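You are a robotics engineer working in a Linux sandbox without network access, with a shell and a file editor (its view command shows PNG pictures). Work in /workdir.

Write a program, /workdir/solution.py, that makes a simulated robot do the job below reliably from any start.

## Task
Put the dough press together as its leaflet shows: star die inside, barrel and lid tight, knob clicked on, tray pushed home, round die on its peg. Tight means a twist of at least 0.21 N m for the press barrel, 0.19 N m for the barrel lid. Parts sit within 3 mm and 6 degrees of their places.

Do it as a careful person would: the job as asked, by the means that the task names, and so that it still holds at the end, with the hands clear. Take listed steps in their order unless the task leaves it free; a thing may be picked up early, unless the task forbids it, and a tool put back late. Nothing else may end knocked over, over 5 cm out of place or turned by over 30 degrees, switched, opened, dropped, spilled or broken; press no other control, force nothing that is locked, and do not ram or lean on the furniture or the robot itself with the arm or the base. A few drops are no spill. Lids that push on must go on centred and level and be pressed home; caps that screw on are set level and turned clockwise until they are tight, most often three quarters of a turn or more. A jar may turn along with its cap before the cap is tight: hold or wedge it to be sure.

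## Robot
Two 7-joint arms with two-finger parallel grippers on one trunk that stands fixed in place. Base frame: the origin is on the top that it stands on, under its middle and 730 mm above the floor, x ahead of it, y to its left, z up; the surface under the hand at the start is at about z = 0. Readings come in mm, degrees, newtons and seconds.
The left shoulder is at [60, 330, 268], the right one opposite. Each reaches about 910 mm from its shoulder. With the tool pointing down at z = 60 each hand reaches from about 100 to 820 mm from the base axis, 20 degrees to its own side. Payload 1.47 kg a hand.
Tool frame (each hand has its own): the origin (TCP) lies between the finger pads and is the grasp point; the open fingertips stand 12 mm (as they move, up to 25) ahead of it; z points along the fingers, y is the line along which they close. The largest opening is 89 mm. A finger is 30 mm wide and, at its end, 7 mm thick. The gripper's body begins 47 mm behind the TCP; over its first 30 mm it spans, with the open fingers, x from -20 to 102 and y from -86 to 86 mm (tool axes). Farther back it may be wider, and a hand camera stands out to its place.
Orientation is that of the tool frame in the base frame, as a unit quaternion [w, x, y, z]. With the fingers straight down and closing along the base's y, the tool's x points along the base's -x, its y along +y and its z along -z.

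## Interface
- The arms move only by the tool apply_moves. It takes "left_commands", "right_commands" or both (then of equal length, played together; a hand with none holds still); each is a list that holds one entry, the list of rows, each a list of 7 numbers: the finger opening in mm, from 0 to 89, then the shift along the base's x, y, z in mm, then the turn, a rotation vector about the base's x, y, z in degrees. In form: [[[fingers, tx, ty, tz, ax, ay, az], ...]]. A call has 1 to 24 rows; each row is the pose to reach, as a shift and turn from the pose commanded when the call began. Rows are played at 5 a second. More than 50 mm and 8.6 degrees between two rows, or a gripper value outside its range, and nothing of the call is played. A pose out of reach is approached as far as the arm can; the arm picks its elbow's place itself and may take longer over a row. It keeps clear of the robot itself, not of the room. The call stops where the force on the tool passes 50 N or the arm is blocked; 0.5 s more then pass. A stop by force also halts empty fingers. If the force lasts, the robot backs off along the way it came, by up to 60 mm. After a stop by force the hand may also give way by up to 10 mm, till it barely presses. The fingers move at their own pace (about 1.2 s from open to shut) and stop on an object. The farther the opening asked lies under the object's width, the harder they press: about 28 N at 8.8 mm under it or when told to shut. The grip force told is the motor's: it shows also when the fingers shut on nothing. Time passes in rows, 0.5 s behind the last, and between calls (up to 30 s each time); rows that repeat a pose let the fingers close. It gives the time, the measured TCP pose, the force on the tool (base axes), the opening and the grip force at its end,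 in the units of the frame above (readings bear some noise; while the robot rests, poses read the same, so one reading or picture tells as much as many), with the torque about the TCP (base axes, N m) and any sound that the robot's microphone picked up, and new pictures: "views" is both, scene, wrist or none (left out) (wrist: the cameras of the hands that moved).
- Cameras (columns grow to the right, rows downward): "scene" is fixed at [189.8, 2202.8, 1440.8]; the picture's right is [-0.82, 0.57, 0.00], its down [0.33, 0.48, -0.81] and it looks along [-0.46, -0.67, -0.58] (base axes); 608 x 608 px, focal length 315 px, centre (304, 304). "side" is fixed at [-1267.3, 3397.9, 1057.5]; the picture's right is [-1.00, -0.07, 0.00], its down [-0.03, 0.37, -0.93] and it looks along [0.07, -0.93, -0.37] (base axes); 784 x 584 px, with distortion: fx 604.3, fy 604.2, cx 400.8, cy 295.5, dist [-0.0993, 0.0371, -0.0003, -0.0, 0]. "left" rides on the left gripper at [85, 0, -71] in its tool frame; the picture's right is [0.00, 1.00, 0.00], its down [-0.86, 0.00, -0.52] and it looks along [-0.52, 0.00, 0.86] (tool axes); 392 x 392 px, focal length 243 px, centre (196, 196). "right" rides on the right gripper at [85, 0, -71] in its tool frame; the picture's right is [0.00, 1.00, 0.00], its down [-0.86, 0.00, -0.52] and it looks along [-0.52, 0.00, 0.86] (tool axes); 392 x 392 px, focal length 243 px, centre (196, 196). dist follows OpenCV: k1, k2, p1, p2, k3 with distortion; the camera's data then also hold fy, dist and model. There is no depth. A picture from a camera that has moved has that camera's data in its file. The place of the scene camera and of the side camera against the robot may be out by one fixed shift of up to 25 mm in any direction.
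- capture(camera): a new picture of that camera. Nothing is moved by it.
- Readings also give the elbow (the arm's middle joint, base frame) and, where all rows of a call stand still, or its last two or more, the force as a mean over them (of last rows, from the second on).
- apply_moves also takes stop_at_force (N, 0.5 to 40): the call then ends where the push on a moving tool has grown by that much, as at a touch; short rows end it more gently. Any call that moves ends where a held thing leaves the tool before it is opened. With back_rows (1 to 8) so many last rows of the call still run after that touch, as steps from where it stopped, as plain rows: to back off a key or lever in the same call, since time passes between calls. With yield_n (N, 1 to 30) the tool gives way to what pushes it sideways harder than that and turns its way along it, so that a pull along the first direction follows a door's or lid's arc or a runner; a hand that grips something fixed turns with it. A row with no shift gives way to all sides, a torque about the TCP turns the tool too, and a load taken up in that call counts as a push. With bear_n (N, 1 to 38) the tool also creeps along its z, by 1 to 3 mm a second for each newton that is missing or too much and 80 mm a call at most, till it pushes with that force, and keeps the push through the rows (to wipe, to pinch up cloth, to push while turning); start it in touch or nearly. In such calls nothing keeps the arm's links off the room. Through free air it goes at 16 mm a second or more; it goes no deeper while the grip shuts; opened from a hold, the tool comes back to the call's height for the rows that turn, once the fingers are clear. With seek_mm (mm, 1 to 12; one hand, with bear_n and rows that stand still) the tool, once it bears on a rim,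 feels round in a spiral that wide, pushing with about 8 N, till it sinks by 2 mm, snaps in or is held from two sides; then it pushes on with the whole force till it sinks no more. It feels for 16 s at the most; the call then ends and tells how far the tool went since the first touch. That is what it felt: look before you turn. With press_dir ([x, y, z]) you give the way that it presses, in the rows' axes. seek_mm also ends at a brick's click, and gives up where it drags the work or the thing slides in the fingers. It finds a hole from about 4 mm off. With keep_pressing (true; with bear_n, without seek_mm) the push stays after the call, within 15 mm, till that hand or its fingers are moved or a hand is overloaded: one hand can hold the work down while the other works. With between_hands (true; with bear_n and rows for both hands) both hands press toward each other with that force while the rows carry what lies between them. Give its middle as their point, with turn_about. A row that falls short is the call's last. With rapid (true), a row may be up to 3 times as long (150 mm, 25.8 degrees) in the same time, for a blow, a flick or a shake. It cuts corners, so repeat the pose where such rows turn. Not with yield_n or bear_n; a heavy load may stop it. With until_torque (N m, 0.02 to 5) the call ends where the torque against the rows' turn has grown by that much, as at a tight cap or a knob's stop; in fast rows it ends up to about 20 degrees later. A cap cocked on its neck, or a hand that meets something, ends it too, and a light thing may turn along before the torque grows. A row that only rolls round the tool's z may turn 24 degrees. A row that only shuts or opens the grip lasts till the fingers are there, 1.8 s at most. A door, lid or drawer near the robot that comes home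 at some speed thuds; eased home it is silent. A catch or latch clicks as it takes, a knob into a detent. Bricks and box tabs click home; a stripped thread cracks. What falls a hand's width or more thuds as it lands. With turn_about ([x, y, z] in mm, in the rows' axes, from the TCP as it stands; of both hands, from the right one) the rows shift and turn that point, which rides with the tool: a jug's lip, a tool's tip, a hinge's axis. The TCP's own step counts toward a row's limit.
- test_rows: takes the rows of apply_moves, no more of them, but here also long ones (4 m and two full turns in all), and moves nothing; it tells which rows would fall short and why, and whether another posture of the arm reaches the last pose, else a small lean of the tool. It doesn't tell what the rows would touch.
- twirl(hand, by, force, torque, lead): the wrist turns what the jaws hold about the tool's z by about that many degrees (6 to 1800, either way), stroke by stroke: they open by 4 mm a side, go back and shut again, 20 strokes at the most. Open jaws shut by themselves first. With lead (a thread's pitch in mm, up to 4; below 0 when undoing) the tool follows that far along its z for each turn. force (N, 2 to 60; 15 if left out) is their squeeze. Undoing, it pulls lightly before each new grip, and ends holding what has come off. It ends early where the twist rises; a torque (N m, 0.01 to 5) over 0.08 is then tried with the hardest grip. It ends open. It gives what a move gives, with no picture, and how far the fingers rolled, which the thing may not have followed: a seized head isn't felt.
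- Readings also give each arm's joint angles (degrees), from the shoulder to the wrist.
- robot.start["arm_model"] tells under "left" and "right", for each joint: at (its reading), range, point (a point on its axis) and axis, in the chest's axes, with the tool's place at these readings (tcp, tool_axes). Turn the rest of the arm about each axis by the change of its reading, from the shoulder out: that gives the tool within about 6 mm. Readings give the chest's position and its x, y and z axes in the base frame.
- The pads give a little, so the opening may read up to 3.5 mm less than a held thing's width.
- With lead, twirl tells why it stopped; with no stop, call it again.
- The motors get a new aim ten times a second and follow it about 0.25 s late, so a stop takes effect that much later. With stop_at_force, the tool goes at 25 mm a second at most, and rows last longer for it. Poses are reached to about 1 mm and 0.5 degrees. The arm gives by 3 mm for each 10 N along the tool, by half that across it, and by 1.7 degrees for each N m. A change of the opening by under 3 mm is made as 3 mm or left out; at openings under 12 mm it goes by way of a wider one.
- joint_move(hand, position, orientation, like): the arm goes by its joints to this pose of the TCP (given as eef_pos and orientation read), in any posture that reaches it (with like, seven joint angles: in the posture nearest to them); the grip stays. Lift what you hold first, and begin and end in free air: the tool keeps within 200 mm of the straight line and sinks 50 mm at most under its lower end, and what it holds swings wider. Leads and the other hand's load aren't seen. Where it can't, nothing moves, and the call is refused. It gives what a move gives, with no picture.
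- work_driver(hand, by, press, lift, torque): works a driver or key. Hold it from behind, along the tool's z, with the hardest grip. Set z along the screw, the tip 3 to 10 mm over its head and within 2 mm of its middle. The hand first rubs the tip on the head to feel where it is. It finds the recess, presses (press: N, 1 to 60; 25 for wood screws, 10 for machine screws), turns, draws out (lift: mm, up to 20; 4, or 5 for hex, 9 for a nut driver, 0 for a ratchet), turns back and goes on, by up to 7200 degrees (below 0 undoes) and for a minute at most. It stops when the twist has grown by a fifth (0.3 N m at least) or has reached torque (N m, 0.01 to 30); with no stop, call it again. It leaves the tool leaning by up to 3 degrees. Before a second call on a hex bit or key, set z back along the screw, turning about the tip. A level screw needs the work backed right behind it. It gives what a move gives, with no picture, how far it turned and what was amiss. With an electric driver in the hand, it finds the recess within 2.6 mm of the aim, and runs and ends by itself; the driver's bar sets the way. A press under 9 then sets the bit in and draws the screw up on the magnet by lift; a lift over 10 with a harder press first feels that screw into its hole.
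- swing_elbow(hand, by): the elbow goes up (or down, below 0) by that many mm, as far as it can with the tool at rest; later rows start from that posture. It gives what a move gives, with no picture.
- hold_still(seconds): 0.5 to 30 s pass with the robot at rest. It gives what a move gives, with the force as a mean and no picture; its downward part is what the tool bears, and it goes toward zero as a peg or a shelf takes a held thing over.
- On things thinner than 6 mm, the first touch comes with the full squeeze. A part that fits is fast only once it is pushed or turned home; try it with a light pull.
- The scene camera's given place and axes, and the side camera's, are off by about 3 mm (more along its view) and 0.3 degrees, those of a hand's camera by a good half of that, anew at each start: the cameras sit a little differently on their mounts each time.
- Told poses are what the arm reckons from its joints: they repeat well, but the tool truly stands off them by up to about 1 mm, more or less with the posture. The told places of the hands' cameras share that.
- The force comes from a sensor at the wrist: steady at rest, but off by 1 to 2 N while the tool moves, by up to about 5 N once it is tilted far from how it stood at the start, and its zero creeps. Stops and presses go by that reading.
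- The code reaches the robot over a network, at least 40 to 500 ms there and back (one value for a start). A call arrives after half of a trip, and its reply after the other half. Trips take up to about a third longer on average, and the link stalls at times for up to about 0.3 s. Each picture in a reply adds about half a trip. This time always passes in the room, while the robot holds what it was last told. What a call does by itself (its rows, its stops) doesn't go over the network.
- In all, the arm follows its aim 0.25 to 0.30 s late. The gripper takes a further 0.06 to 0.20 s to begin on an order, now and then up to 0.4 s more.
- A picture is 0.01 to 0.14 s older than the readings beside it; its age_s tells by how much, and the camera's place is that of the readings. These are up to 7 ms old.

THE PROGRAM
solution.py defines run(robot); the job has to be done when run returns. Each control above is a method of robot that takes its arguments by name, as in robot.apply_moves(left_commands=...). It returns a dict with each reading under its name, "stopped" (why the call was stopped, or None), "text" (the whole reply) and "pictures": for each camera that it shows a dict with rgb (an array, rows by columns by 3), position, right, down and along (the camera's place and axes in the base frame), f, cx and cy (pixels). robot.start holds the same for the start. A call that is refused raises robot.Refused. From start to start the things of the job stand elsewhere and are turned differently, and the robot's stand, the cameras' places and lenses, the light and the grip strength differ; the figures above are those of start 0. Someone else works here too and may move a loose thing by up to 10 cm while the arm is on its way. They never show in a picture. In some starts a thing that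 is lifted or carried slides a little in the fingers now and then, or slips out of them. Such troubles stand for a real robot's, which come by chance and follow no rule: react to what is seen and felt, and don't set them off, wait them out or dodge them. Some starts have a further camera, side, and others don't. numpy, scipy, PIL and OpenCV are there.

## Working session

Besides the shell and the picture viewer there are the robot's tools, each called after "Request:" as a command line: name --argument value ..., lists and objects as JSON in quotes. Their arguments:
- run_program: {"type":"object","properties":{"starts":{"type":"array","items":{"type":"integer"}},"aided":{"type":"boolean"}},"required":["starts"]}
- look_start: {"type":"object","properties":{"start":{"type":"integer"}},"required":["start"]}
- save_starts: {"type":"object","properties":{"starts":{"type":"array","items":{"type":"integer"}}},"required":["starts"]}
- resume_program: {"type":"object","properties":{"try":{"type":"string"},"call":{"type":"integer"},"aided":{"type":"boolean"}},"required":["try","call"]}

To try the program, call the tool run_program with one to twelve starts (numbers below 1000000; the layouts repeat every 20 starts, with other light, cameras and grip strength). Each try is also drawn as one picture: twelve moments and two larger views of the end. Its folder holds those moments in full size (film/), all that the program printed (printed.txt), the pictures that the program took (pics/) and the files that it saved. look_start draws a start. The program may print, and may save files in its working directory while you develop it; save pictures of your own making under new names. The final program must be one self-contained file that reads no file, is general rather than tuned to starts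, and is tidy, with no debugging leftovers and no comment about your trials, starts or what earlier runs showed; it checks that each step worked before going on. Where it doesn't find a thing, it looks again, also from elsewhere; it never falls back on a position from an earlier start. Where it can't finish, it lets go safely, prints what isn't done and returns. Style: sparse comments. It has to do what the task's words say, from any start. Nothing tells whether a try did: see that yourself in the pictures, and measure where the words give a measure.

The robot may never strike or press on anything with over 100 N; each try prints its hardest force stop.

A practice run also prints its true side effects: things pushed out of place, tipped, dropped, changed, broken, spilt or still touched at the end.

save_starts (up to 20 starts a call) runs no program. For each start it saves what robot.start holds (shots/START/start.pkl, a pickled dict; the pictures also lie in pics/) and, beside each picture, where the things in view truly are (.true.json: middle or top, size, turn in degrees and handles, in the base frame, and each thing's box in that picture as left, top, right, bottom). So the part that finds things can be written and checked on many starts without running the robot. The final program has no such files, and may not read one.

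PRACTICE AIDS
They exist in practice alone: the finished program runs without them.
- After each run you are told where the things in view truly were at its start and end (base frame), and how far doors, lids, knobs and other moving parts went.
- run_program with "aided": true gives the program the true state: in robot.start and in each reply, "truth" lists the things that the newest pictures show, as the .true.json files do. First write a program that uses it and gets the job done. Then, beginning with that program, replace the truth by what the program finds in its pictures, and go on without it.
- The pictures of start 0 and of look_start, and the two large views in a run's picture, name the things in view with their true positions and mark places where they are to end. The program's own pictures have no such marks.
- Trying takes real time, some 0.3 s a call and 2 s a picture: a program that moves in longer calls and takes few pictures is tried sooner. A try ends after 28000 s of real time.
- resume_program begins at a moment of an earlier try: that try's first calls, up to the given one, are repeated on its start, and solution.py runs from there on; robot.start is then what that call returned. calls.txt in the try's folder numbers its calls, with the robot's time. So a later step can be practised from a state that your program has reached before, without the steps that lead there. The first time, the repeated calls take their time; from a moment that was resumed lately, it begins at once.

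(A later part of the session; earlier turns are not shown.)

```bash
cd /workdir; cat dev/p2_vision.py dev/p3_arm.py
```

```text
# Vision

HUES = {"red": (2, 11), "orange": (22, 9), "yellow": (45, 11), "green": (133, 25),
        "blue": (222, 14), "purple": (265, 18)}


@dataclass
class Blob:
    """beside: which outline points have another colour next to them; hidden: the share of the outline out of view."""
    area: int
    centre: np.ndarray
    outline: np.ndarray
    beside: np.ndarray
    hidden: float


class View:
    """One wrist picture: its camera, its coloured blobs and their sub-pixel outlines."""

    def __init__(self, picture, tool, opening, fix=None):
        axes = np.array([picture["right"], picture["down"], picture["along"]], float).T
        self.told = Pose(np.array(picture["position"], float), Rotation.from_matrix(axes).as_matrix())
        self.camera = self.told * fix if fix else self.told
        self.f, self.middle = float(picture["f"]), np.array([picture["cx"], picture["cy"]]) - 0.5
        self.tool = tool
        rgb = np.asarray(picture["rgb"], np.float32)[..., :3]
        top = rgb.max(2)
        grey = rgb[(top - rgb.min(2) < 0.3 * top) & (top > 50) & (top < 250)]
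        if len(grey) > 500:
            rgb = rgb / np.median(grey / grey.mean(1, keepdims=True), 0) * (160 / np.percentile(grey, 70))
        self.rgb = cv2.GaussianBlur(rgb.astype(np.float32), (0, 0), 0.7)
        self.hue, self.saturation, self.value = cv2.split(cv2.cvtColor(self.rgb, cv2.COLOR_RGB2HSV))
        self.coloured = (self.saturation > 0.3) & (self.saturation * self.value > 16)
        self.blind = self.finger_mask(opening)
        self.cache = {}

    def project(self, points, camera=None):
        c = camera or self.camera
        d = (np.asarray(points, float) - c.p) @ c.R
        return self.middle + self.f * d[..., :2] / np.maximum(d[..., 2:], 8.0)

    def ray(self, pixel):
        way = self.camera.R @ np.r_[(pixel - self.middle) / self.f, 1]
        return way / norm(way)

    def on_level(self, pixel, z):
        way = self.ray(pixel)
        return self.camera.p + way * (z - self.camera.p[2]) / min(way[2], -0.02)

    def scale(self, point):
        """Millimetres to a pixel at this point."""
        return norm(point - self.camera.p) / self.f

    def paint(self, pieces):
        mask = np.zeros(self.hue.shape, np.uint8)
        for piece in pieces:
            hull = cv2.convexHull(np.clip(self.project(piece), -4000, 4000).astype(np.float32))
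            cv2.fillConvexPoly(mask, np.round(hull * 8).astype(np.int32), 1, shift=3)
        return mask > 0

    def finger_mask(self, opening):
        tip, g = tip_reach(opening), opening / 2
        pieces = [slab(-16, 16, g, g + 8, tip - 15, tip), slab(-16, 16, g, g + 15, tip - 52, tip - 13),
                  slab(-16, 16, g - 3, g + 25, tip - 75, tip - 45), slab(-9, 9, g, g + 48, tip - 90, tip - 55)]
        near = self.paint([self.tool.at(p * [1, s, 1]) for p in pieces for s in (1, -1)])
        near = cv2.dilate(near.astype(np.uint8), np.ones((17, 17), np.uint8)) > 0
        dark = (self.value < 62) & (self.saturation * self.value < 14)
        mask = (near & dark).astype(np.uint8)
        mask = cv2.dilate(cv2.morphologyEx(mask, cv2.MORPH_OPEN, np.ones((3, 3), np.uint8)), np.ones((9, 9), np.uint8))
        mask[:3], mask[-14:], mask[:, :3], mask[:, -3:] = 1, 1, 1, 1
        return mask > 0

    def mask(self, colour):
        hue, spread = HUES[colour]
        return self.coloured & (np.abs(wrap(self.hue - hue)) < spread)

    def blobs(self, colour):
        if colour not in self.cache:
            mask = cv2.morphologyEx(self.mask(colour).astype(np.uint8), cv2.MORPH_OPEN, np.ones((3, 3), np.uint8))
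            contours, _ = cv2.findContours(mask, cv2.RETR_EXTERNAL, cv2.CHAIN_APPROX_NONE)
            self.cache[colour] = [self.blob(c[:, 0]) for c in contours if cv2.contourArea(c) >= 30]
        return self.cache[colour]

    def blob(self, contour):
        points = contour.astype(float)
        moments = cv2.moments(contour)
        centre = np.array([moments["m10"], moments["m01"]]) / moments["m00"]
        along = np.roll(points, -3, 0) - np.roll(points, 3, 0)
        out = np.c_[-along[:, 1], along[:, 0]] / np.maximum(norm(along), 1e-6)[:, None]
        steps = np.arange(-4.0, 3.6, 0.5)
        line = points[:, None] + steps[:, None] * out[:, None]
        rgb = np.stack([map_coordinates(self.rgb[..., k], [line[..., 1], line[..., 0]], order=1, mode="nearest")
                        for k in range(3)], -1)
        chroma = rgb - rgb.mean(-1, keepdims=True)
        inner, outer = chroma[:, :4].mean(1), chroma[:, -2:].mean(1)
        contrast = norm(inner - outer)
        level = np.einsum("nsk,nk->ns", chroma - outer[:, None], inner - outer) / np.maximum(contrast, 1)[:, None] ** 2
        edge = steps[3] + 0.5 * (np.clip((level[:, 3:] - 0.2) / 0.6, 0, 1).sum(1) - 0.5)
        seen = ~self.blind[contour[:, 1], contour[:, 0]]
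        good = seen & (contrast > 8)
        return Blob(int(moments["m00"]), centre, (points + edge[:, None] * out)[good], norm(outer[good]) > 20,
                    1 - seen.mean())

    def misfit(self, pixels, pieces, camera=None):
        """Signed distance, in pixels, from the silhouette of these pieces."""
        best = np.full(len(pixels), np.inf)
        for piece in pieces:
            flat = self.project(piece, camera)
            hull = flat[cv2.convexHull(flat.astype(np.float32), returnPoints=False)[:, 0]]
            edges = np.roll(hull, -1, 0) - hull
            normals = np.c_[edges[:, 1], -edges[:, 0]] / np.maximum(norm(edges), 1e-9)[:, None]
            best = np.minimum(best, (pixels @ normals.T - (hull * normals).sum(1)).max(1))
        return best


# Kinematics and clearance

# Balls that cover the right arm at its zero readings, from its foot: link, x, y, z, radius
ARM_BALLS = np.array([
    (0, 0, 0, 200, 52), (0, 0, 15, 267, 62), (1, 0, 85, 267, 58), (1, 0, 85, 330, 52), (1, 0, 60, 385, 52),
    (1, 0, 10, 420, 55), (2, 0, 0, 470, 50), (2, 25, 5, 520, 52), (2, 52, 15, 560, 56), (3, 52, -75, 560, 59),
    (3, 25, -85, 610, 38), (3, 0, -70, 650, 38), (3, -25, 0, 640, 46), (3, -25, 0, 680, 47), (3, -25, 0, 725, 46),
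    (4, -25, 0, 775, 44), (4, -25, -35, 815, 40), (4, -25, -70, 855, 36), (4, -25, -70, 904, 45),
    (5, -25, 0, 904, 42), (5, -65, 0, 905, 48), (5, -101, 0, 895, 44), (5, -101, 0, 945, 42),
    (5, -101, 0, 985, 40)], float)
GRIPPER_BALLS = np.array([(0, 0, -5, 42), (0, 50, -55, 40), (0, -50, -55, 40), (0, 0, -90, 55), (0, 0, -150, 48),
                          (90, 0, -84, 28), (-46, 0, -98, 27)], float)
# The camera post between the arms
POST_FOOT = [lathe((54, 0), (54, 62)), lathe((40, 62), (40, 90)), slab(-100, 70, -25, 25, 88, 107)]
POST = [-22, 0, 107], [-120, 0, 800], 34
LINK = np.r_[ARM_BALLS[:, 0], np.full(len(GRIPPER_BALLS), 7)].astype(int)
RADII = np.r_[ARM_BALLS[:, 4], GRIPPER_BALLS[:, 3]]


def hand_balls(opening):
    """Balls that cover the gripper and its camera in the tool frame: x, y, z, radius."""
    tip, g = tip_reach(opening), opening / 2
    side = [(x, g + 3.5, tip - z, 3.8) for x in (-12, -4, 4, 12) for z in (4, 11)]
    side += [(x, g + 7.5, tip - z, 8) for x in (-8, 8) for z in (21, 33, 45)]
    side += [(0, g + 16, tip - 50, 11), (0, g + 27, tip - 64, 11), (0, g + 38, tip - 80, 11), (0, g + 24, -80, 12),
             (3, 27, -75, 27), (0, 15, -102, 37), (0, 8, -135, 41), (0, 48, -168, 13)]
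    side += [(x, y, -58, 12) for x in (-10, 17) for y in (13, 39)]
    middle = [(0, 0, -166, 42), (-46, 0, -98, 26), (90, 0, -84, 25), (58, 0, -110, 14)]
    return np.array(side + [(x, -y, z, r) for x, y, z, r in side] + middle, float)


class Arm:
    def __init__(self, start, hand):
        model = start["arm_model"][hand]
        chest = Pose(np.array(start["chest position"], float), np.array(start["chest axes"], float).T)
        self.low, self.high = np.array(model["range"], float).T
        self.set_axes(chest.at(model["point"]), np.array(model["axis"], float) @ chest.R.T)
        tool_axes = Rotation.from_matrix(chest.R @ np.array(model["tool_axes"], float).T).as_matrix()
        R, t = (a[0] for a in self.frames(-np.array(model["at"], float)))
        self.set_axes(np.einsum("jab,jb->ja", R, self.point) + t, np.einsum("jab,jb->ja", R, self.axis))
        self.tcp = Pose(t[6], R[6]) * Pose(chest.at(model["tcp"]), tool_axes)
        self.foot = self.point[0] * [1, 1, 0]
        self.inward = -np.sign(self.foot[1])
        self.centres = np.vstack([ARM_BALLS[:, 1:4] * [1, self.inward, 1] + self.foot, self.tcp.at(GRIPPER_BALLS[:, :3])])

    def set_axes(self, point, axis):
        self.point, self.axis = point, axis / norm(axis)[:, None]
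        self.skew = np.array([np.cross(np.eye(3), a) for a in self.axis])

    def frames(self, q):
        q = np.radians(np.atleast_2d(q))[..., None, None]
        steps = np.eye(3) + np.sin(q) * self.skew + (1 - np.cos(q)) * (self.skew @ self.skew)
        moves = self.point - np.einsum("njab,jb->nja", steps, self.point)
        R, t = [steps[:, 0]], [moves[:, 0]]
        for j in range(1, 7):
            t.append(t[-1] + np.einsum("nab,nb->na", R[-1], moves[:, j]))
            R.append(R[-1] @ steps[:, j])
        return np.stack(R, 1), np.stack(t, 1)

    def tool(self, q):
        R, t = self.frames(q)
        return R[:, 6] @ self.tcp.p + t[:, 6], R[:, 6] @ self.tcp.R

    def balls(self, q):
        R, t = self.frames(q)
        link = np.minimum(LINK, 6)
        return np.einsum("nmab,mb->nma", R[:, link], self.centres) + t[:, link]

    def seed(self, p, swivel):
        q = np.tile([0.0, -5, 0, 125, 0, 60, 0], (len(p), 1))
        q[:, 0] = self.inward * np.degrees(np.arctan2(*(p - self.foot)[:, 1::-1].T)) - swivel
        q[:, 2] = swivel
        return q

    def solve(self, p, axes, q, rounds=25):
        """Joint angles for many poses at once, the third joint kept as in q; and which were reached."""
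        q, free = np.array(q, float), [0, 1, 3, 4, 5]
        for _ in range(rounds):
            R, t = self.frames(q)
            at, z = R[:, 6] @ self.tcp.p + t[:, 6], R[:, 6] @ self.tcp.R[:, 2]
            error = np.concatenate([(p - at) / 300, axes[:, :, 2] - z], 1)
            if np.abs(error).max() < 3e-4:
                break
            spin = np.einsum("njab,jb->nja", R[:, free], self.axis[free])
            pivot = np.einsum("njab,jb->nja", R[:, free], self.point[free]) + t[:, free]
            J = np.concatenate([np.cross(spin, at[:, None] - pivot) / 300, np.cross(spin, z[:, None])], 2)
            step = np.linalg.solve(J @ J.transpose(0, 2, 1) + 5e-4 * np.eye(5), J @ error[..., None])[..., 0]
            q[:, free] += np.degrees(step / np.maximum(1, np.abs(step).max(1, keepdims=True) / 0.5))
            q[:, :6] = np.clip(q[:, :6], self.low[:6], self.high[:6])
        now = self.tool(q)[1]
        roll = np.degrees(np.arctan2((axes[:, :, 0] * now[:, :, 1]).sum(1), (axes[:, :, 0] * now[:, :, 0]).sum(1)))
        q[:, 6] = wrap(q[:, 6] + roll * np.sign(self.axis[6] @ self.tcp.R[:, 2]))
        return q, norm(error) < 3e-3

    def strain(self, q):
        """How awkward a posture is."""
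        room = np.minimum(q - self.low, self.high - q)
        return (np.maximum(0, 35 - room) ** 2).sum(1) / 150 + 100 * (room.min(1) < 7) \
            + np.abs(q[:, 2]) / 60 + np.maximum(0, 25 - np.abs(q[:, 5])) / 5 + (np.abs(q[:, 4]) / 90) ** 2 \
            + np.maximum(0, -q[:, 1] - 45) / 10 + np.maximum(0, 45 - q[:, 3]) / 10


def solid_distance(points, pose, pieces):
    """Distance to convex pieces, each taken as its bounding box cut by its bounding cylinder."""
    local = (points - pose.p) @ pose.R
    radial = norm(local[..., :2])
    best = np.inf
    for piece in pieces:
        low, high = piece.min(0), piece.max(0)
        d = np.maximum(low - local, local - high)
        box = norm(np.maximum(d, 0)) + np.minimum(d.max(-1), 0)
        r = radial - norm(piece[:, :2]).max()
        tube = np.hypot(np.maximum(r, 0), np.maximum(d[..., 2], 0)) + np.minimum(np.maximum(r, d[..., 2]), 0)
        best = np.minimum(best, np.maximum(box, tube))
    return best


def rod_distance(points, a, b, radius):
    a, b = np.asarray(a, float), np.asarray(b, float)
    share = np.clip((points - a) @ (b - a) / ((b - a) @ (b - a)), 0, 1)
    return norm(points - a - share[..., None] * (b - a)) - radius


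class Bench:
    """What is known of the table: the stand, the leaflet and where each part is."""

    def __init__(self):
        self.stand = None
        self.leaflet = None
        self.parts = {}
        self.fitted = set()
        self.tumbled = set()
        self.last_seen = {}

    def forget(self, name, near=None):
        """The part has to be looked for again; given a place near it, it may now be any way up."""
        pose = self.parts.pop(name, None)
        self.fitted.discard(name)
        if near is not None:
            self.tumbled.add(name)
            self.last_seen[name] = near * [1, 1, 0]
        elif pose is not None:
            self.last_seen[name] = pose.at(PARTS[name].middle) * [1, 1, 0]

    def leaflet_distance(self, points):
        if self.leaflet is not None:
            (x, y, z), half = np.moveaxis(points - self.leaflet.p, -1, 0), 220
        else:
            foot = 420 if self.stand is None else self.stand.p[0] + 90
            (x, y, z), half = np.moveaxis(points - foot * X, -1, 0), 2000
        d = np.stack([(LEAN * z - x) / np.hypot(1, LEAN) - 8, np.abs(y) - half, z - 268], -1)
        return norm(np.maximum(d, 0)) + np.minimum(d.max(-1), 0)

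    def room_distance(self, points):
        """Distance to the walls, the leaflet and the camera post."""
        front, right = (630, -490) if self.stand is None else self.stand.p[:2] + [371, -575]
        walls = np.minimum(front - points[..., 0], points[..., 1] - right)
        post = np.minimum(solid_distance(points, upright(), POST_FOOT), rod_distance(points, *POST))
        return np.minimum(np.minimum(walls, post), self.leaflet_distance(points))

    def clutter_distance(self, points, skip=()):
        """Distance to the stand, the parts and the kit next door."""
        if self.stand is None:
            return points[..., 2] - 150
        best = solid_distance(points, self.stand, STAND + FITTINGS)
        for name, pose in self.parts.items():
            if name not in skip:
                best = np.minimum(best, solid_distance(points, pose, PARTS[name].pieces))
        return np.minimum(best, solid_distance(points, self.stand, NEXT_KIT))
```

```bash
cd /workdir; cat dev/p4_motion.py dev/p5_find.py
```

```text
# Motion

SWIVELS = (0.0, 25.0, -25.0, 55.0, -55.0)
LIFTS = np.array([0.0, 8, 20, 35, 55, 80, 110, 135, 165, 200])
ROOM = 22.0
# Costs from here on mean that a move can't be made
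BARRED = 100.0


@dataclass
class Load:
    """A held part: its pose in the tool frame, its width there, how it can rest, and what fit_slide read at first."""
    name: str
    held: Pose
    width: float
    rest: Pose
    sag: float = None


def other(hand):
    return HANDS[hand == "left"]


def between(ours, theirs):
    """Room between two arms' balls, for many postures of the first."""
    return (norm(ours[:, :, None] - theirs) - RADII[:, None] - RADII).min((1, 2)) - 20


def crowding(gap):
    """The cost of working with so little room round the gripper."""
    return np.maximum(0, 30 - gap) ** 2 / 40 + BARRED * (gap < 1.5)


class Mover:
    """Both arms: readings, clearance-checked joint moves and straight moves."""

    def __init__(self, robot):
        self.robot, self.bench = robot, Bench()
        self.state = dict(robot.start)
        self.arms = {h: Arm(robot.start, h) for h in HANDS}
        self.aim = {h: self.pose(h) for h in HANDS}
        self.opening = {h: min(89.0, self.width(h)) for h in HANDS}
        self.load = {h: None for h in HANDS}
        self.fix = {h: None for h in HANDS}
        self.parked = set()
        self.random = np.random.default_rng(0)
        self.whim = 0.0

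    def call(self, control, **arguments):
        try:
            reply = getattr(self.robot, control)(**arguments)
        except self.robot.Refused as refusal:
            raise Trouble(f"{control} was refused: {refusal}") from None
        self.state.update(reply)
        for hand, load in self.load.items():
            if load and self.width(hand) < load.width - 7:
                self.load[hand] = None
                self.bench.forget(load.name, self.pose(hand).p)
                raise Trouble(f"the {load.name} slipped out of the fingers")
        if "left the tool" in (reply["stopped"] or ""):
            self.call("hold_still", seconds=1.5)
        return reply

    def pose(self, hand):
        w, x, y, z = self.state[hand + "_orientation"]
        return Pose(np.array(self.state[hand + "_eef_pos"], float), Rotation.from_quat([x, y, z, w]).as_matrix())

    def joints(self, hand):
        return np.array(self.state[hand + "_joint angles"], float)

    def width(self, hand):
        return float(self.state[hand + "_grip_width"])

    def aimed(self, hand, goal=None):
        """Rows count from the commanded pose, so keep track of it."""
        now = self.pose(hand)
        near = goal is not None and norm(goal.p - now.p) < 2.5 and norm(rotvec(goal.R @ now.R.T)) < 1.5
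        self.aim[hand] = goal if near else now

    def play(self, hand, rows, **options):
        aim, last = self.aim[hand], rows[-1]
        commands = [[float(v) for v in (self.opening[hand], *row)] for row in rows]
        reply = self.call("apply_moves", **{hand + "_commands": [commands]}, **options)
        free = not reply["stopped"] and set(options) <= {"stop_at_force"}
        self.aimed(hand, Pose(aim.p + last[:3], turn(last[3:], 1) @ aim.R) if free else None)
        return reply

    def grip(self, hand, opening):
        self.opening[hand] = float(np.clip(opening, 0, 89))
        self.play(hand, np.zeros((2, 6)))

    def line(self, hand, goal, step, **options):
        """Straight move; returns the last reply."""
        for _ in range(20):
            now = self.aim[hand]
            way = np.r_[goal.p - now.p, rotvec(goal.R @ now.R.T)]
            count = int(np.ceil(max(norm(way[:3]) / step, norm(way[3:]) / 6, 1)))
            rows = [way * (k + 1) / count for k in range(min(count, 23))]
            reply = self.play(hand, rows + rows[-1:], **options)
            if reply["stopped"] or len(rows) == count:
                return reply
        raise Trouble(f"the {hand} hand made no headway")

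    def go(self, hand, goal, step=25.0):
        for _ in range(2):
            stopped = self.line(hand, goal, step)["stopped"]
            if stopped:
                raise Trouble(f"the {hand} hand was {stopped}")
            if norm(self.pose(hand).p - goal.p) < 3:
                return
        raise Trouble(f"the {hand} hand did not get there")

    def touch(self, hand, goal, force=5.0, step=2.0):
        """Move toward the goal till something is in the way twice at one place. Returns whether anything was."""
        last = np.inf
        for _ in range(6):
            stopped = self.line(hand, goal, step, stop_at_force=force)["stopped"]
            left = norm(self.pose(hand).p - goal.p)
            if not stopped and left > 5:
                raise Trouble(f"the {hand} hand did not get there")
            if not stopped or left > last - 0.8:
                break
            last = left
        return bool(stopped)

    def look(self, hand):
        self.call("hold_still", seconds=0.5)
        picture = self.call("capture", camera=hand)["pictures"][hand]
        return View(picture, self.pose(hand), self.width(hand), self.fix[hand])

    def cruise(self):
        """A height that clears every loose part, wherever it has been put."""
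        loose = set(PARTS) - self.bench.fitted - {load.name for load in self.load.values() if load}
        return 30 + max([25] + [PARTS[name].height for name in loose])

    def tool_balls(self, hand, load=None):
        load = load or self.load[hand]
        if load is None:
            return hand_balls(self.width(hand))
        points = load.held.at(PARTS[load.name].points)
        return np.vstack([hand_balls(load.width), np.c_[points, np.full(len(points), 3.0)]])

    def tool_gap(self, poses, balls, skip=(), lift=0.0):
        """Room round the gripper at many poses: toward things, and toward the table."""
        centres = np.array([pose.at(balls[:, :3]) for pose in poses]) + np.reshape(lift, (-1, 1, 1)) * Z
        gap = np.minimum(self.bench.room_distance(centres), self.bench.clutter_distance(centres, skip))
        for arm in self.arms.values():
            gap = np.minimum(gap, rod_distance(centres, arm.foot, arm.foot + 260 * Z, 62))
        return (gap - balls[:, 3]).min(1), (centres[..., 2] - balls[:, 3]).min(1)

    def lifts(self, poses, balls, least=0.0):
        """How far to lift from each of these poses so as to be in the clear."""
        lifts = LIFTS[LIFTS >= least]
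        things, table = np.stack([self.tool_gap(poses, balls, lift=lift) for lift in lifts], 1)
        merit = np.minimum(things, ROOM + 4) - 0.02 * lifts[:, None] - 10 * np.maximum(0, self.cruise() - table)
        return lifts[merit.argmax(0)]

    def arm_gap(self, hand, q):
        """Room between the arm and the room, itself and both pedestals, at many postures."""
        centres = self.arms[hand].balls(q)
        gap = (self.bench.room_distance(centres) - RADII)[:, (LINK > 0) & (LINK < 7)].min(1)
        forearm = (LINK > 3) & (LINK < 7)
        low = centres[:, forearm]
        gap = np.minimum(gap, (np.minimum(self.bench.clutter_distance(low), low[..., 2]) - RADII[forearm]).min(1))
        a, b = np.nonzero((LINK[:, None] - LINK >= 3) & (LINK[:, None] >= 5) & ~((LINK[:, None] == 7) & (LINK == 4)))
        gap = np.minimum(gap, (norm(centres[:, a] - centres[:, b]) - RADII[a] - RADII[b]).min(1) + 10)
        for side, bottom, top, radius in ((hand, 0, 200, 52), (other(hand), 0, 200, 55), (other(hand), 267, 330, 115)):
            foot = self.arms[side].foot
            rod = rod_distance(centres, foot + bottom * Z, foot + top * Z, radius)
            gap = np.minimum(gap, (rod - RADII)[:, LINK > 3].min(1))
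        return gap

    def postures(self, hand, tracks):
        """For tracks of equally many poses: the best first posture of each, and the cost of following it."""
        arm, count = self.arms[hand], len(tracks)
        p = np.tile([[pose.p for pose in track] for track in tracks], (len(SWIVELS), 1, 1))
        R = np.tile([[pose.R for pose in track] for track in tracks], (len(SWIVELS), 1, 1, 1))
        q, cost, first = arm.seed(p[:, 0], np.repeat(SWIVELS, count)), np.zeros(len(p)), None
        for k in range(p.shape[1]):
            last = q
            q, reached = arm.solve(p[:, k], R[:, k], q, 10 if k else 25)
            gap = self.arm_gap(hand, q)
            cost = np.maximum(cost, arm.strain(q) + np.maximum(0, 70 - gap) ** 2 / 600 + BARRED * (~reached | (gap < 8)))
            if k:
                cost += BARRED * (np.abs(q - last).max(1) > 70)
            else:
                first = q
        cost += np.abs(first - self.joints(hand)).max(1) / 150 + self.whim * self.random.random(len(cost))
        best = cost.reshape(-1, count).argmin(0) * count + np.arange(count)
        return first[best], cost[best]

    def cheapest(self, hand, tracks, extra=0.0):
        """Index, first posture and cost of the track that suits this arm best."""
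        q, cost = self.postures(hand, tracks)
        best = int(np.argmin(cost + extra))
        return best, q[best], (cost + extra)[best]

    def path_gap(self, hand, q):
        things, table = self.tool_gap([Pose(*pose) for pose in zip(*self.arms[hand].tool(q))], self.tool_balls(hand))
        theirs = self.arms[other(hand)].balls(self.joints(other(hand)))[0]
        height = table - self.cruise() + ROOM + 5
        return np.min([things, height, self.arm_gap(hand, q), between(self.arms[hand].balls(q), theirs)], 0)

    def route(self, hand, goal):
        """The corners of a clear way through joint space: straight, over the top, or where two random trees meet."""
        arm, ends = self.arms[hand], np.array([self.joints(hand), goal])
        spare = self.path_gap(hand, ends) - 3

        def reach(a, b):
            q = np.linspace(a, b, int(np.abs(a - b).max() / 3) + 2)
            needed = np.minimum(ROOM, (spare + 0.7 * np.abs(q[:, None] - ends).max(2)).min(1))
            blocked = self.path_gap(hand, q) < needed
            return q[max(blocked.argmax() - 2, 0)] if blocked.any() else b

        def grow(tree, aim):
            way = min(tree, key=lambda way: norm(way[-1] - aim))
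            tree.append(way + [reach(way[-1], aim)])
            return tree[-1][-1]

        def pruned(way):
            k = next(k for k in range(len(way) - 1, 0, -1) if k == 1 or reach(way[0], way[k]) is way[k])
            return [way[k]] + (pruned(way[k:]) if k < len(way) - 1 else [])

        p, R = arm.tool(ends)
        raised = [arm.solve(p + lift * Z, R, ends)[0] for lift in (60, 120, 200)]
        for way in [[ends[0], goal]] + [[ends[0], *pair, goal] for pair in raised]:
            if all(reach(a, b) is b for a, b in zip(way, way[1:])):
                return pruned(way)
        trees = [[ends[0]]], [[goal]]
        for k in range(600):
            aim = ends[0] + self.random.random() * (goal - ends[0]) + self.random.normal(0, 12 + k / 15, 7)
            tip = grow(trees[k % 2], np.clip(aim, arm.low + 10, arm.high - 10))
            if grow(trees[1 - k % 2], tip) is tip:
                return pruned(trees[0][-1] + trees[1][-1][-2::-1])
        raise Trouble(f"there was no clear way for the {hand} arm")

    def follow(self, hand, goal):
        arm = self.arms[hand]
        self.parked.discard(hand)
        for corner in self.route(hand, goal):
            start = self.joints(hand)
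            legs = int(np.ceil((np.abs(corner - start) / [45, 45, 45, 45, 60, 60, 200]).max() + 1e-6))
            for q in np.linspace(start, corner, legs + 1)[1:]:
                p, R = (a[0] for a in arm.tool(q))
                x, y, z, w = Rotation.from_matrix(R).as_quat()
                stopped = self.call("joint_move", hand=hand, position=p.tolist(),
                                    orientation=[float(v) for v in (w, x, y, z)], like=q.tolist())["stopped"]
                self.aimed(hand, None if stopped else Pose(p, R))
                if stopped:
                    raise Trouble(f"the {hand} arm was {stopped}")

    def rise(self, hand):
        """Lift straight up till the gripper and its load are in the clear; a load under the deck is drawn out first."""
        load, stand = self.load[hand], self.bench.stand
        if load:
            tool = stand.inverse() * self.aim[hand]
            x, y, z = (tool * load.held).at(PARTS[load.name].points).T
            side, under = np.sign(tool.p[0]), x[(np.abs(x - 3) < 41) & (np.abs(y) < 46) & (z < DECK_TOP - 10)]
            if len(under):
                self.touch(hand, self.aim[hand].shifted((46 * side - under[np.argmin(side * under)]) * stand.R[:, 0]), 12, 4)
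        start = self.aim[hand]
        lift = self.lifts([start], self.tool_balls(hand))[0]
        stopped = lift > 0 and self.line(hand, start.shifted(lift * Z), 20)["stopped"]
        if stopped:
            raise Trouble(f"the {hand} hand was {stopped}")

    def park(self, hand, posture):
        """Fold the arm away on its own side, clear of the other arm's way to this posture and of its work there."""
        busy = self.arms[other(hand)].balls(np.linspace(self.joints(other(hand)), posture, 6))
        busy = [*busy, *(busy[-1] + lift * Z * (LINK > 2)[:, None] for lift in (-140, -70, 60))]
        options = np.array([(a, b, 0, d, 0, 180 - d - b - tilt, 0) for a in (40, 20, 0, -15, -35)
                            for b in (-45, -30) for d in (110, 125) for tilt in (0, 20)], float)
        options[:, 6] = np.clip(self.joints(hand)[6], -120, 120)
        options = np.vstack([self.joints(hand), options])
        ours = self.arms[hand].balls(options)
        room = np.min([between(ours, theirs) for theirs in busy], 0)
        if hand in self.parked and room[0] > min(40, room.max() - 10):
            return
        self.rise(hand)
        p = self.arms[hand].tool(options)[0]
        merit = 10 * np.minimum(np.minimum(self.path_gap(hand, options), room), 45) \
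            + np.minimum(np.abs(p[:, 1]), 450) - 0.5 * p[:, 0]
        self.follow(hand, options[1 + np.argmax(merit[1:])])
        self.parked.add(hand)

    def travel(self, hand, posture):
        self.rise(hand)
        self.park(other(hand), posture)
        self.follow(hand, posture)


# Finding things

def nudge(values):
    return Pose(np.asarray(values[:3], float), Rotation.from_rotvec(np.radians(values[3:6])).as_matrix())


def part_misfit(view, outline, part, pose):
    """A flat part's side may be too dark to show, so its outline may lie anywhere across that side."""
    whole = view.misfit(outline, part.at(pose))
    if part.face is None:
        return whole
    face = pose.at(part.face if pose.R[2, 2] > 0 else 2 * part.middle - part.face)
    face = view.misfit(outline, [face])
    return np.where(whole > 0, whole, np.where(face < 0, face, 0.1 * whole))


def blob_misfit(sights, part, pose):
    """Misfit of the outlines in (view, blob) pairs; where another colour borders one, it may hide the part."""
    misfits = []
    for view, blob in sights:
        some = slice(None, None, max(1, len(blob.outline) // 80))
        misfit = part_misfit(view, blob.outline[some], part, pose) - 0.2
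        misfits.append(np.where(blob.beside[some] & (misfit < 0), 0.3 * misfit, misfit))
    return np.concatenate(misfits)


def bare_share(view, part, pose):
    """How much of the part's silhouette lacks its colour."""
    shown = view.paint(part.at(pose)) & ~view.blind
    lacking = shown & ~view.mask(part.colour)
    return (lacking.sum() - 0.5 * (lacking & view.coloured).sum() + 1) / (shown.sum() + 1)


def fit_pose(sights, part, guess, freedoms):
    """Fit the first so many of x, y, yaw, z and the two tilts. Returns the pose and its misfit in mm."""
    middle = guess.at(part.middle)

    def moved(values):
        x, y, yaw, z, roll, pitch = np.r_[values, np.zeros(6 - freedoms)]
        return nudge([*(middle + [x, y, z]), roll, pitch, yaw]) * guess.shifted(-middle)

    fit = least_squares(lambda x: np.r_[blob_misfit(sights, part, moved(x)), 0.03 * x], np.zeros(freedoms),
                        loss="soft_l1", f_scale=0.5, max_nfev=25, method="dogbox")
    pose = moved(fit.x)
    error = np.sqrt(np.minimum(fit.fun[:-freedoms] ** 2, 36).mean()) * np.mean([v.scale(middle) for v, _ in sights])
    return pose, error + 10 * max(0.0, np.mean([bare_share(v, part, pose) for v, _ in sights]) - 0.4)


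def fit_resting(sights, name, rest, middle, freedoms):
    """Fit the part in this resting pose, turned any way about the vertical."""
    part = PARTS[name]
    yaws = range(0, 360, 20) if name == TRAY or 1 < rest.tilt < 179 else [0]
    guesses = [upright(*middle[:2], yaw, middle[2] - rest.at(part.middle)[2]) * rest for yaw in yaws]
    costs = np.array([np.abs(blob_misfit(sights, part, guess)).mean() for guess in guesses])
    best = int(np.argmin(costs))
    tries = {best, (best + len(yaws) // 2) % len(yaws)}
    return min((fit_pose(sights, part, guesses[k], freedoms) for k in tries), key=lambda fit: fit[1])


def crossing(sights):
    """The point nearest to the lines of sight to these blobs, and how far they miss it."""
    across = [np.eye(3) - np.outer(*[view.ray(blob.centre)] * 2) for view, blob in sights]
    eyes = [view.camera.p for view, _ in sights]
    point = np.linalg.solve(sum(across) + 1e-6 * np.eye(3), sum(a @ eye for a, eye in zip(across, eyes)))
    return point, max(norm(a @ (point - eye)) for a, eye in zip(across, eyes))


def right_way_up(views, part, pose):
    """A lid, knob or tray has the same outline both ways up; tell them by whether the face in view is the open one."""
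    flipped = pose * Pose(2 * part.middle, turn(Y, 180))
    outward = np.sign(part.cavity[0, 0, 2] - 1)
    facing = [(outward * p.R[:, 2] @ (view.camera.p - p.p) / norm(view.camera.p - p.p), view, p, q)
              for view in views for p, q in ((pose, flipped), (flipped, pose))]
    facing.sort(key=lambda f: -f[0])
    contrasts = []
    for cosine, view, open_up, _ in facing:
        if cosine > facing[0][0] - 0.15 and open_up is facing[0][2]:
            pixels = view.project(open_up.at(part.cavity))
            value = map_coordinates(view.value, [pixels[..., 1], pixels[..., 0]], order=1, mode="nearest")
            contrasts.append(np.median(1 - value.min(1) / np.maximum(value.max(1), 1)))
    return facing[0][2] if np.median(contrasts) > 0.16 else facing[0][3]


def fit_anywhere(sights, name, hunches=()):
    """The pose of a part that may lie any way up and on anything, from two views or more; and its misfit in mm."""
    part, middle = PARTS[name], crossing(sights)[0]
    fits = [fit_resting(sights, name, rest, middle, 4) for rest in resting_poses(name)]
    fits = sorted(fits + [fit_pose(sights, part, hunch, 4) for hunch in hunches], key=lambda fit: fit[1])
    askew = min((fit_pose(sights, part, pose, 6) for pose, _ in fits[:3]), key=lambda fit: fit[1])
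    level = askew[1] > 0.7 * fits[0][1] - 0.1 or norm(askew[0].R[2] - fits[0][0].R[2]) < 0.08
    pose, error = fits[0] if level else askew
    if part.cavity is not None:
        pose = fit_pose(sights, part, right_way_up([view for view, _ in sights], part, pose), 4 if level else 6)[0]
    elif part.height < 15 and pose.tilt > 90:
        pose = pose * Pose(2 * part.middle, turn(Y, 180))
    sunk = min((ground - part.lowest(pose) for ground in (0, PLATE_TOP, DECK_TOP)), key=abs)
    return pose.shifted(sunk * Z * (abs(sunk) < 2.5)), error


def fit_slide(view, part, guess):
    """How far a held part hangs below its guessed pose, or None where the view doesn't show it there."""
    points = np.vstack([np.empty((0, 2))] + [blob.outline[::2] for blob in view.blobs(part.colour)])
    if len(points) < 30:
        return None
    slides = np.arange(-12.0, 15.0, 0.5)
    hits = np.array([np.exp(-(part_misfit(view, points, part, guess.shifted(-s * Z)) / 1.5) ** 2).sum() for s in slides])
    weights = np.maximum(hits - 0.7 * hits.max() - 0.3 * np.median(hits), 0) * (np.abs(slides - slides[hits.argmax()]) < 3)
    slide = weights @ slides / max(weights.sum(), 1e-9)
    return slide if hits.max() > 12 and bare_share(view, part, guess.shifted(-slide * Z)) < 0.55 else None


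def stand_blob(view):
    blobs = [b for b in view.blobs("blue") if len(b.outline) > 150 and b.area * (view.camera.p[2] / view.f) ** 2 > 14000]
    return max(blobs, key=lambda b: b.area, default=None)


def fit_stand(view, guess=None):
    """The stand's pose as this view shows it, or None."""
    blob = stand_blob(view)
    if blob is None:
        return None
    if guess is None:
        guess = upright(*(view.on_level(blob.centre, 40)[:2] + [10, 30]))
    outline = blob.outline[::2]
    x = np.r_[guess.p[:2], heading(guess.R[:, 0]), 0, 0]
    for loss in ("soft_l1", "cauchy"):
        fit = least_squares(lambda x: np.r_[view.misfit(outline, [upright(*x[:4]).at(p) for p in STAND]) - x[4],
                                            x[3] / 2, x[4]], x, loss=loss, f_scale=0.5, max_nfev=30)
        x = fit.x
    return upright(*x[:4]) if np.mean(np.abs(fit.fun) < 0.8) > 0.6 else None


def calibrate(views, stand):
    """From several views of the stand: its pose, and how each camera truly sits on its hand."""
    outlines = [stand_blob(view).outline[::3] for _, view in views]

    def misfit(x):
        fixes = dict(zip(HANDS, x[3:17].reshape(2, 7)))
        residuals = [f / [2, 2, 4, 0.2, 0.2, 0.2, 1.0] * 0.3 for f in fixes.values()] + [x[17:] * 0.3 / 0.4]
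        for (hand, view), outline, play in zip(views, outlines, x[17:].reshape(-1, 3)):
            pieces = [upright(*x[:3]).at(p) + play for p in STAND]
            residuals.append(0.3 * (view.misfit(outline, pieces, view.told * nudge(fixes[hand])) - fixes[hand][6]))
        return np.concatenate(residuals)

    x = np.r_[stand.p[:2], heading(stand.R[:, 0]), np.zeros(14 + 3 * len(views))]
    x = least_squares(misfit, x, loss="soft_l1", f_scale=0.3, max_nfev=15).x
    return upright(*x[:3]), {hand: nudge(f) for hand, f in zip(HANDS, x[3:17].reshape(2, 7))}


def fit_leaflet(view, stand):
    """The leaflet's pose, from the blue plan printed near its foot, and the misfit in mm."""
    best = None, np.inf
    for blob in view.blobs("blue"):
        spot = view.on_level(blob.centre, 45)
        if blob.hidden > 0.15 or blob.area < 250 or not 100 < spot[0] - stand.p[0] < 300:
            continue
        outline = blob.outline[cv2.convexHull(blob.outline.astype(np.float32), returnPoints=False)[:, 0]]
        fit = least_squares(lambda x: view.misfit(outline, [upright(*x).at(LEAFLET_PLAN)]), spot[:2] + [-26, 100],
                            loss="soft_l1")
        error = np.abs(fit.fun).mean() * norm(spot - view.camera.p) / view.f
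        if error < min(best[1], 4):
            best = upright(*fit.x), error
    return best
```

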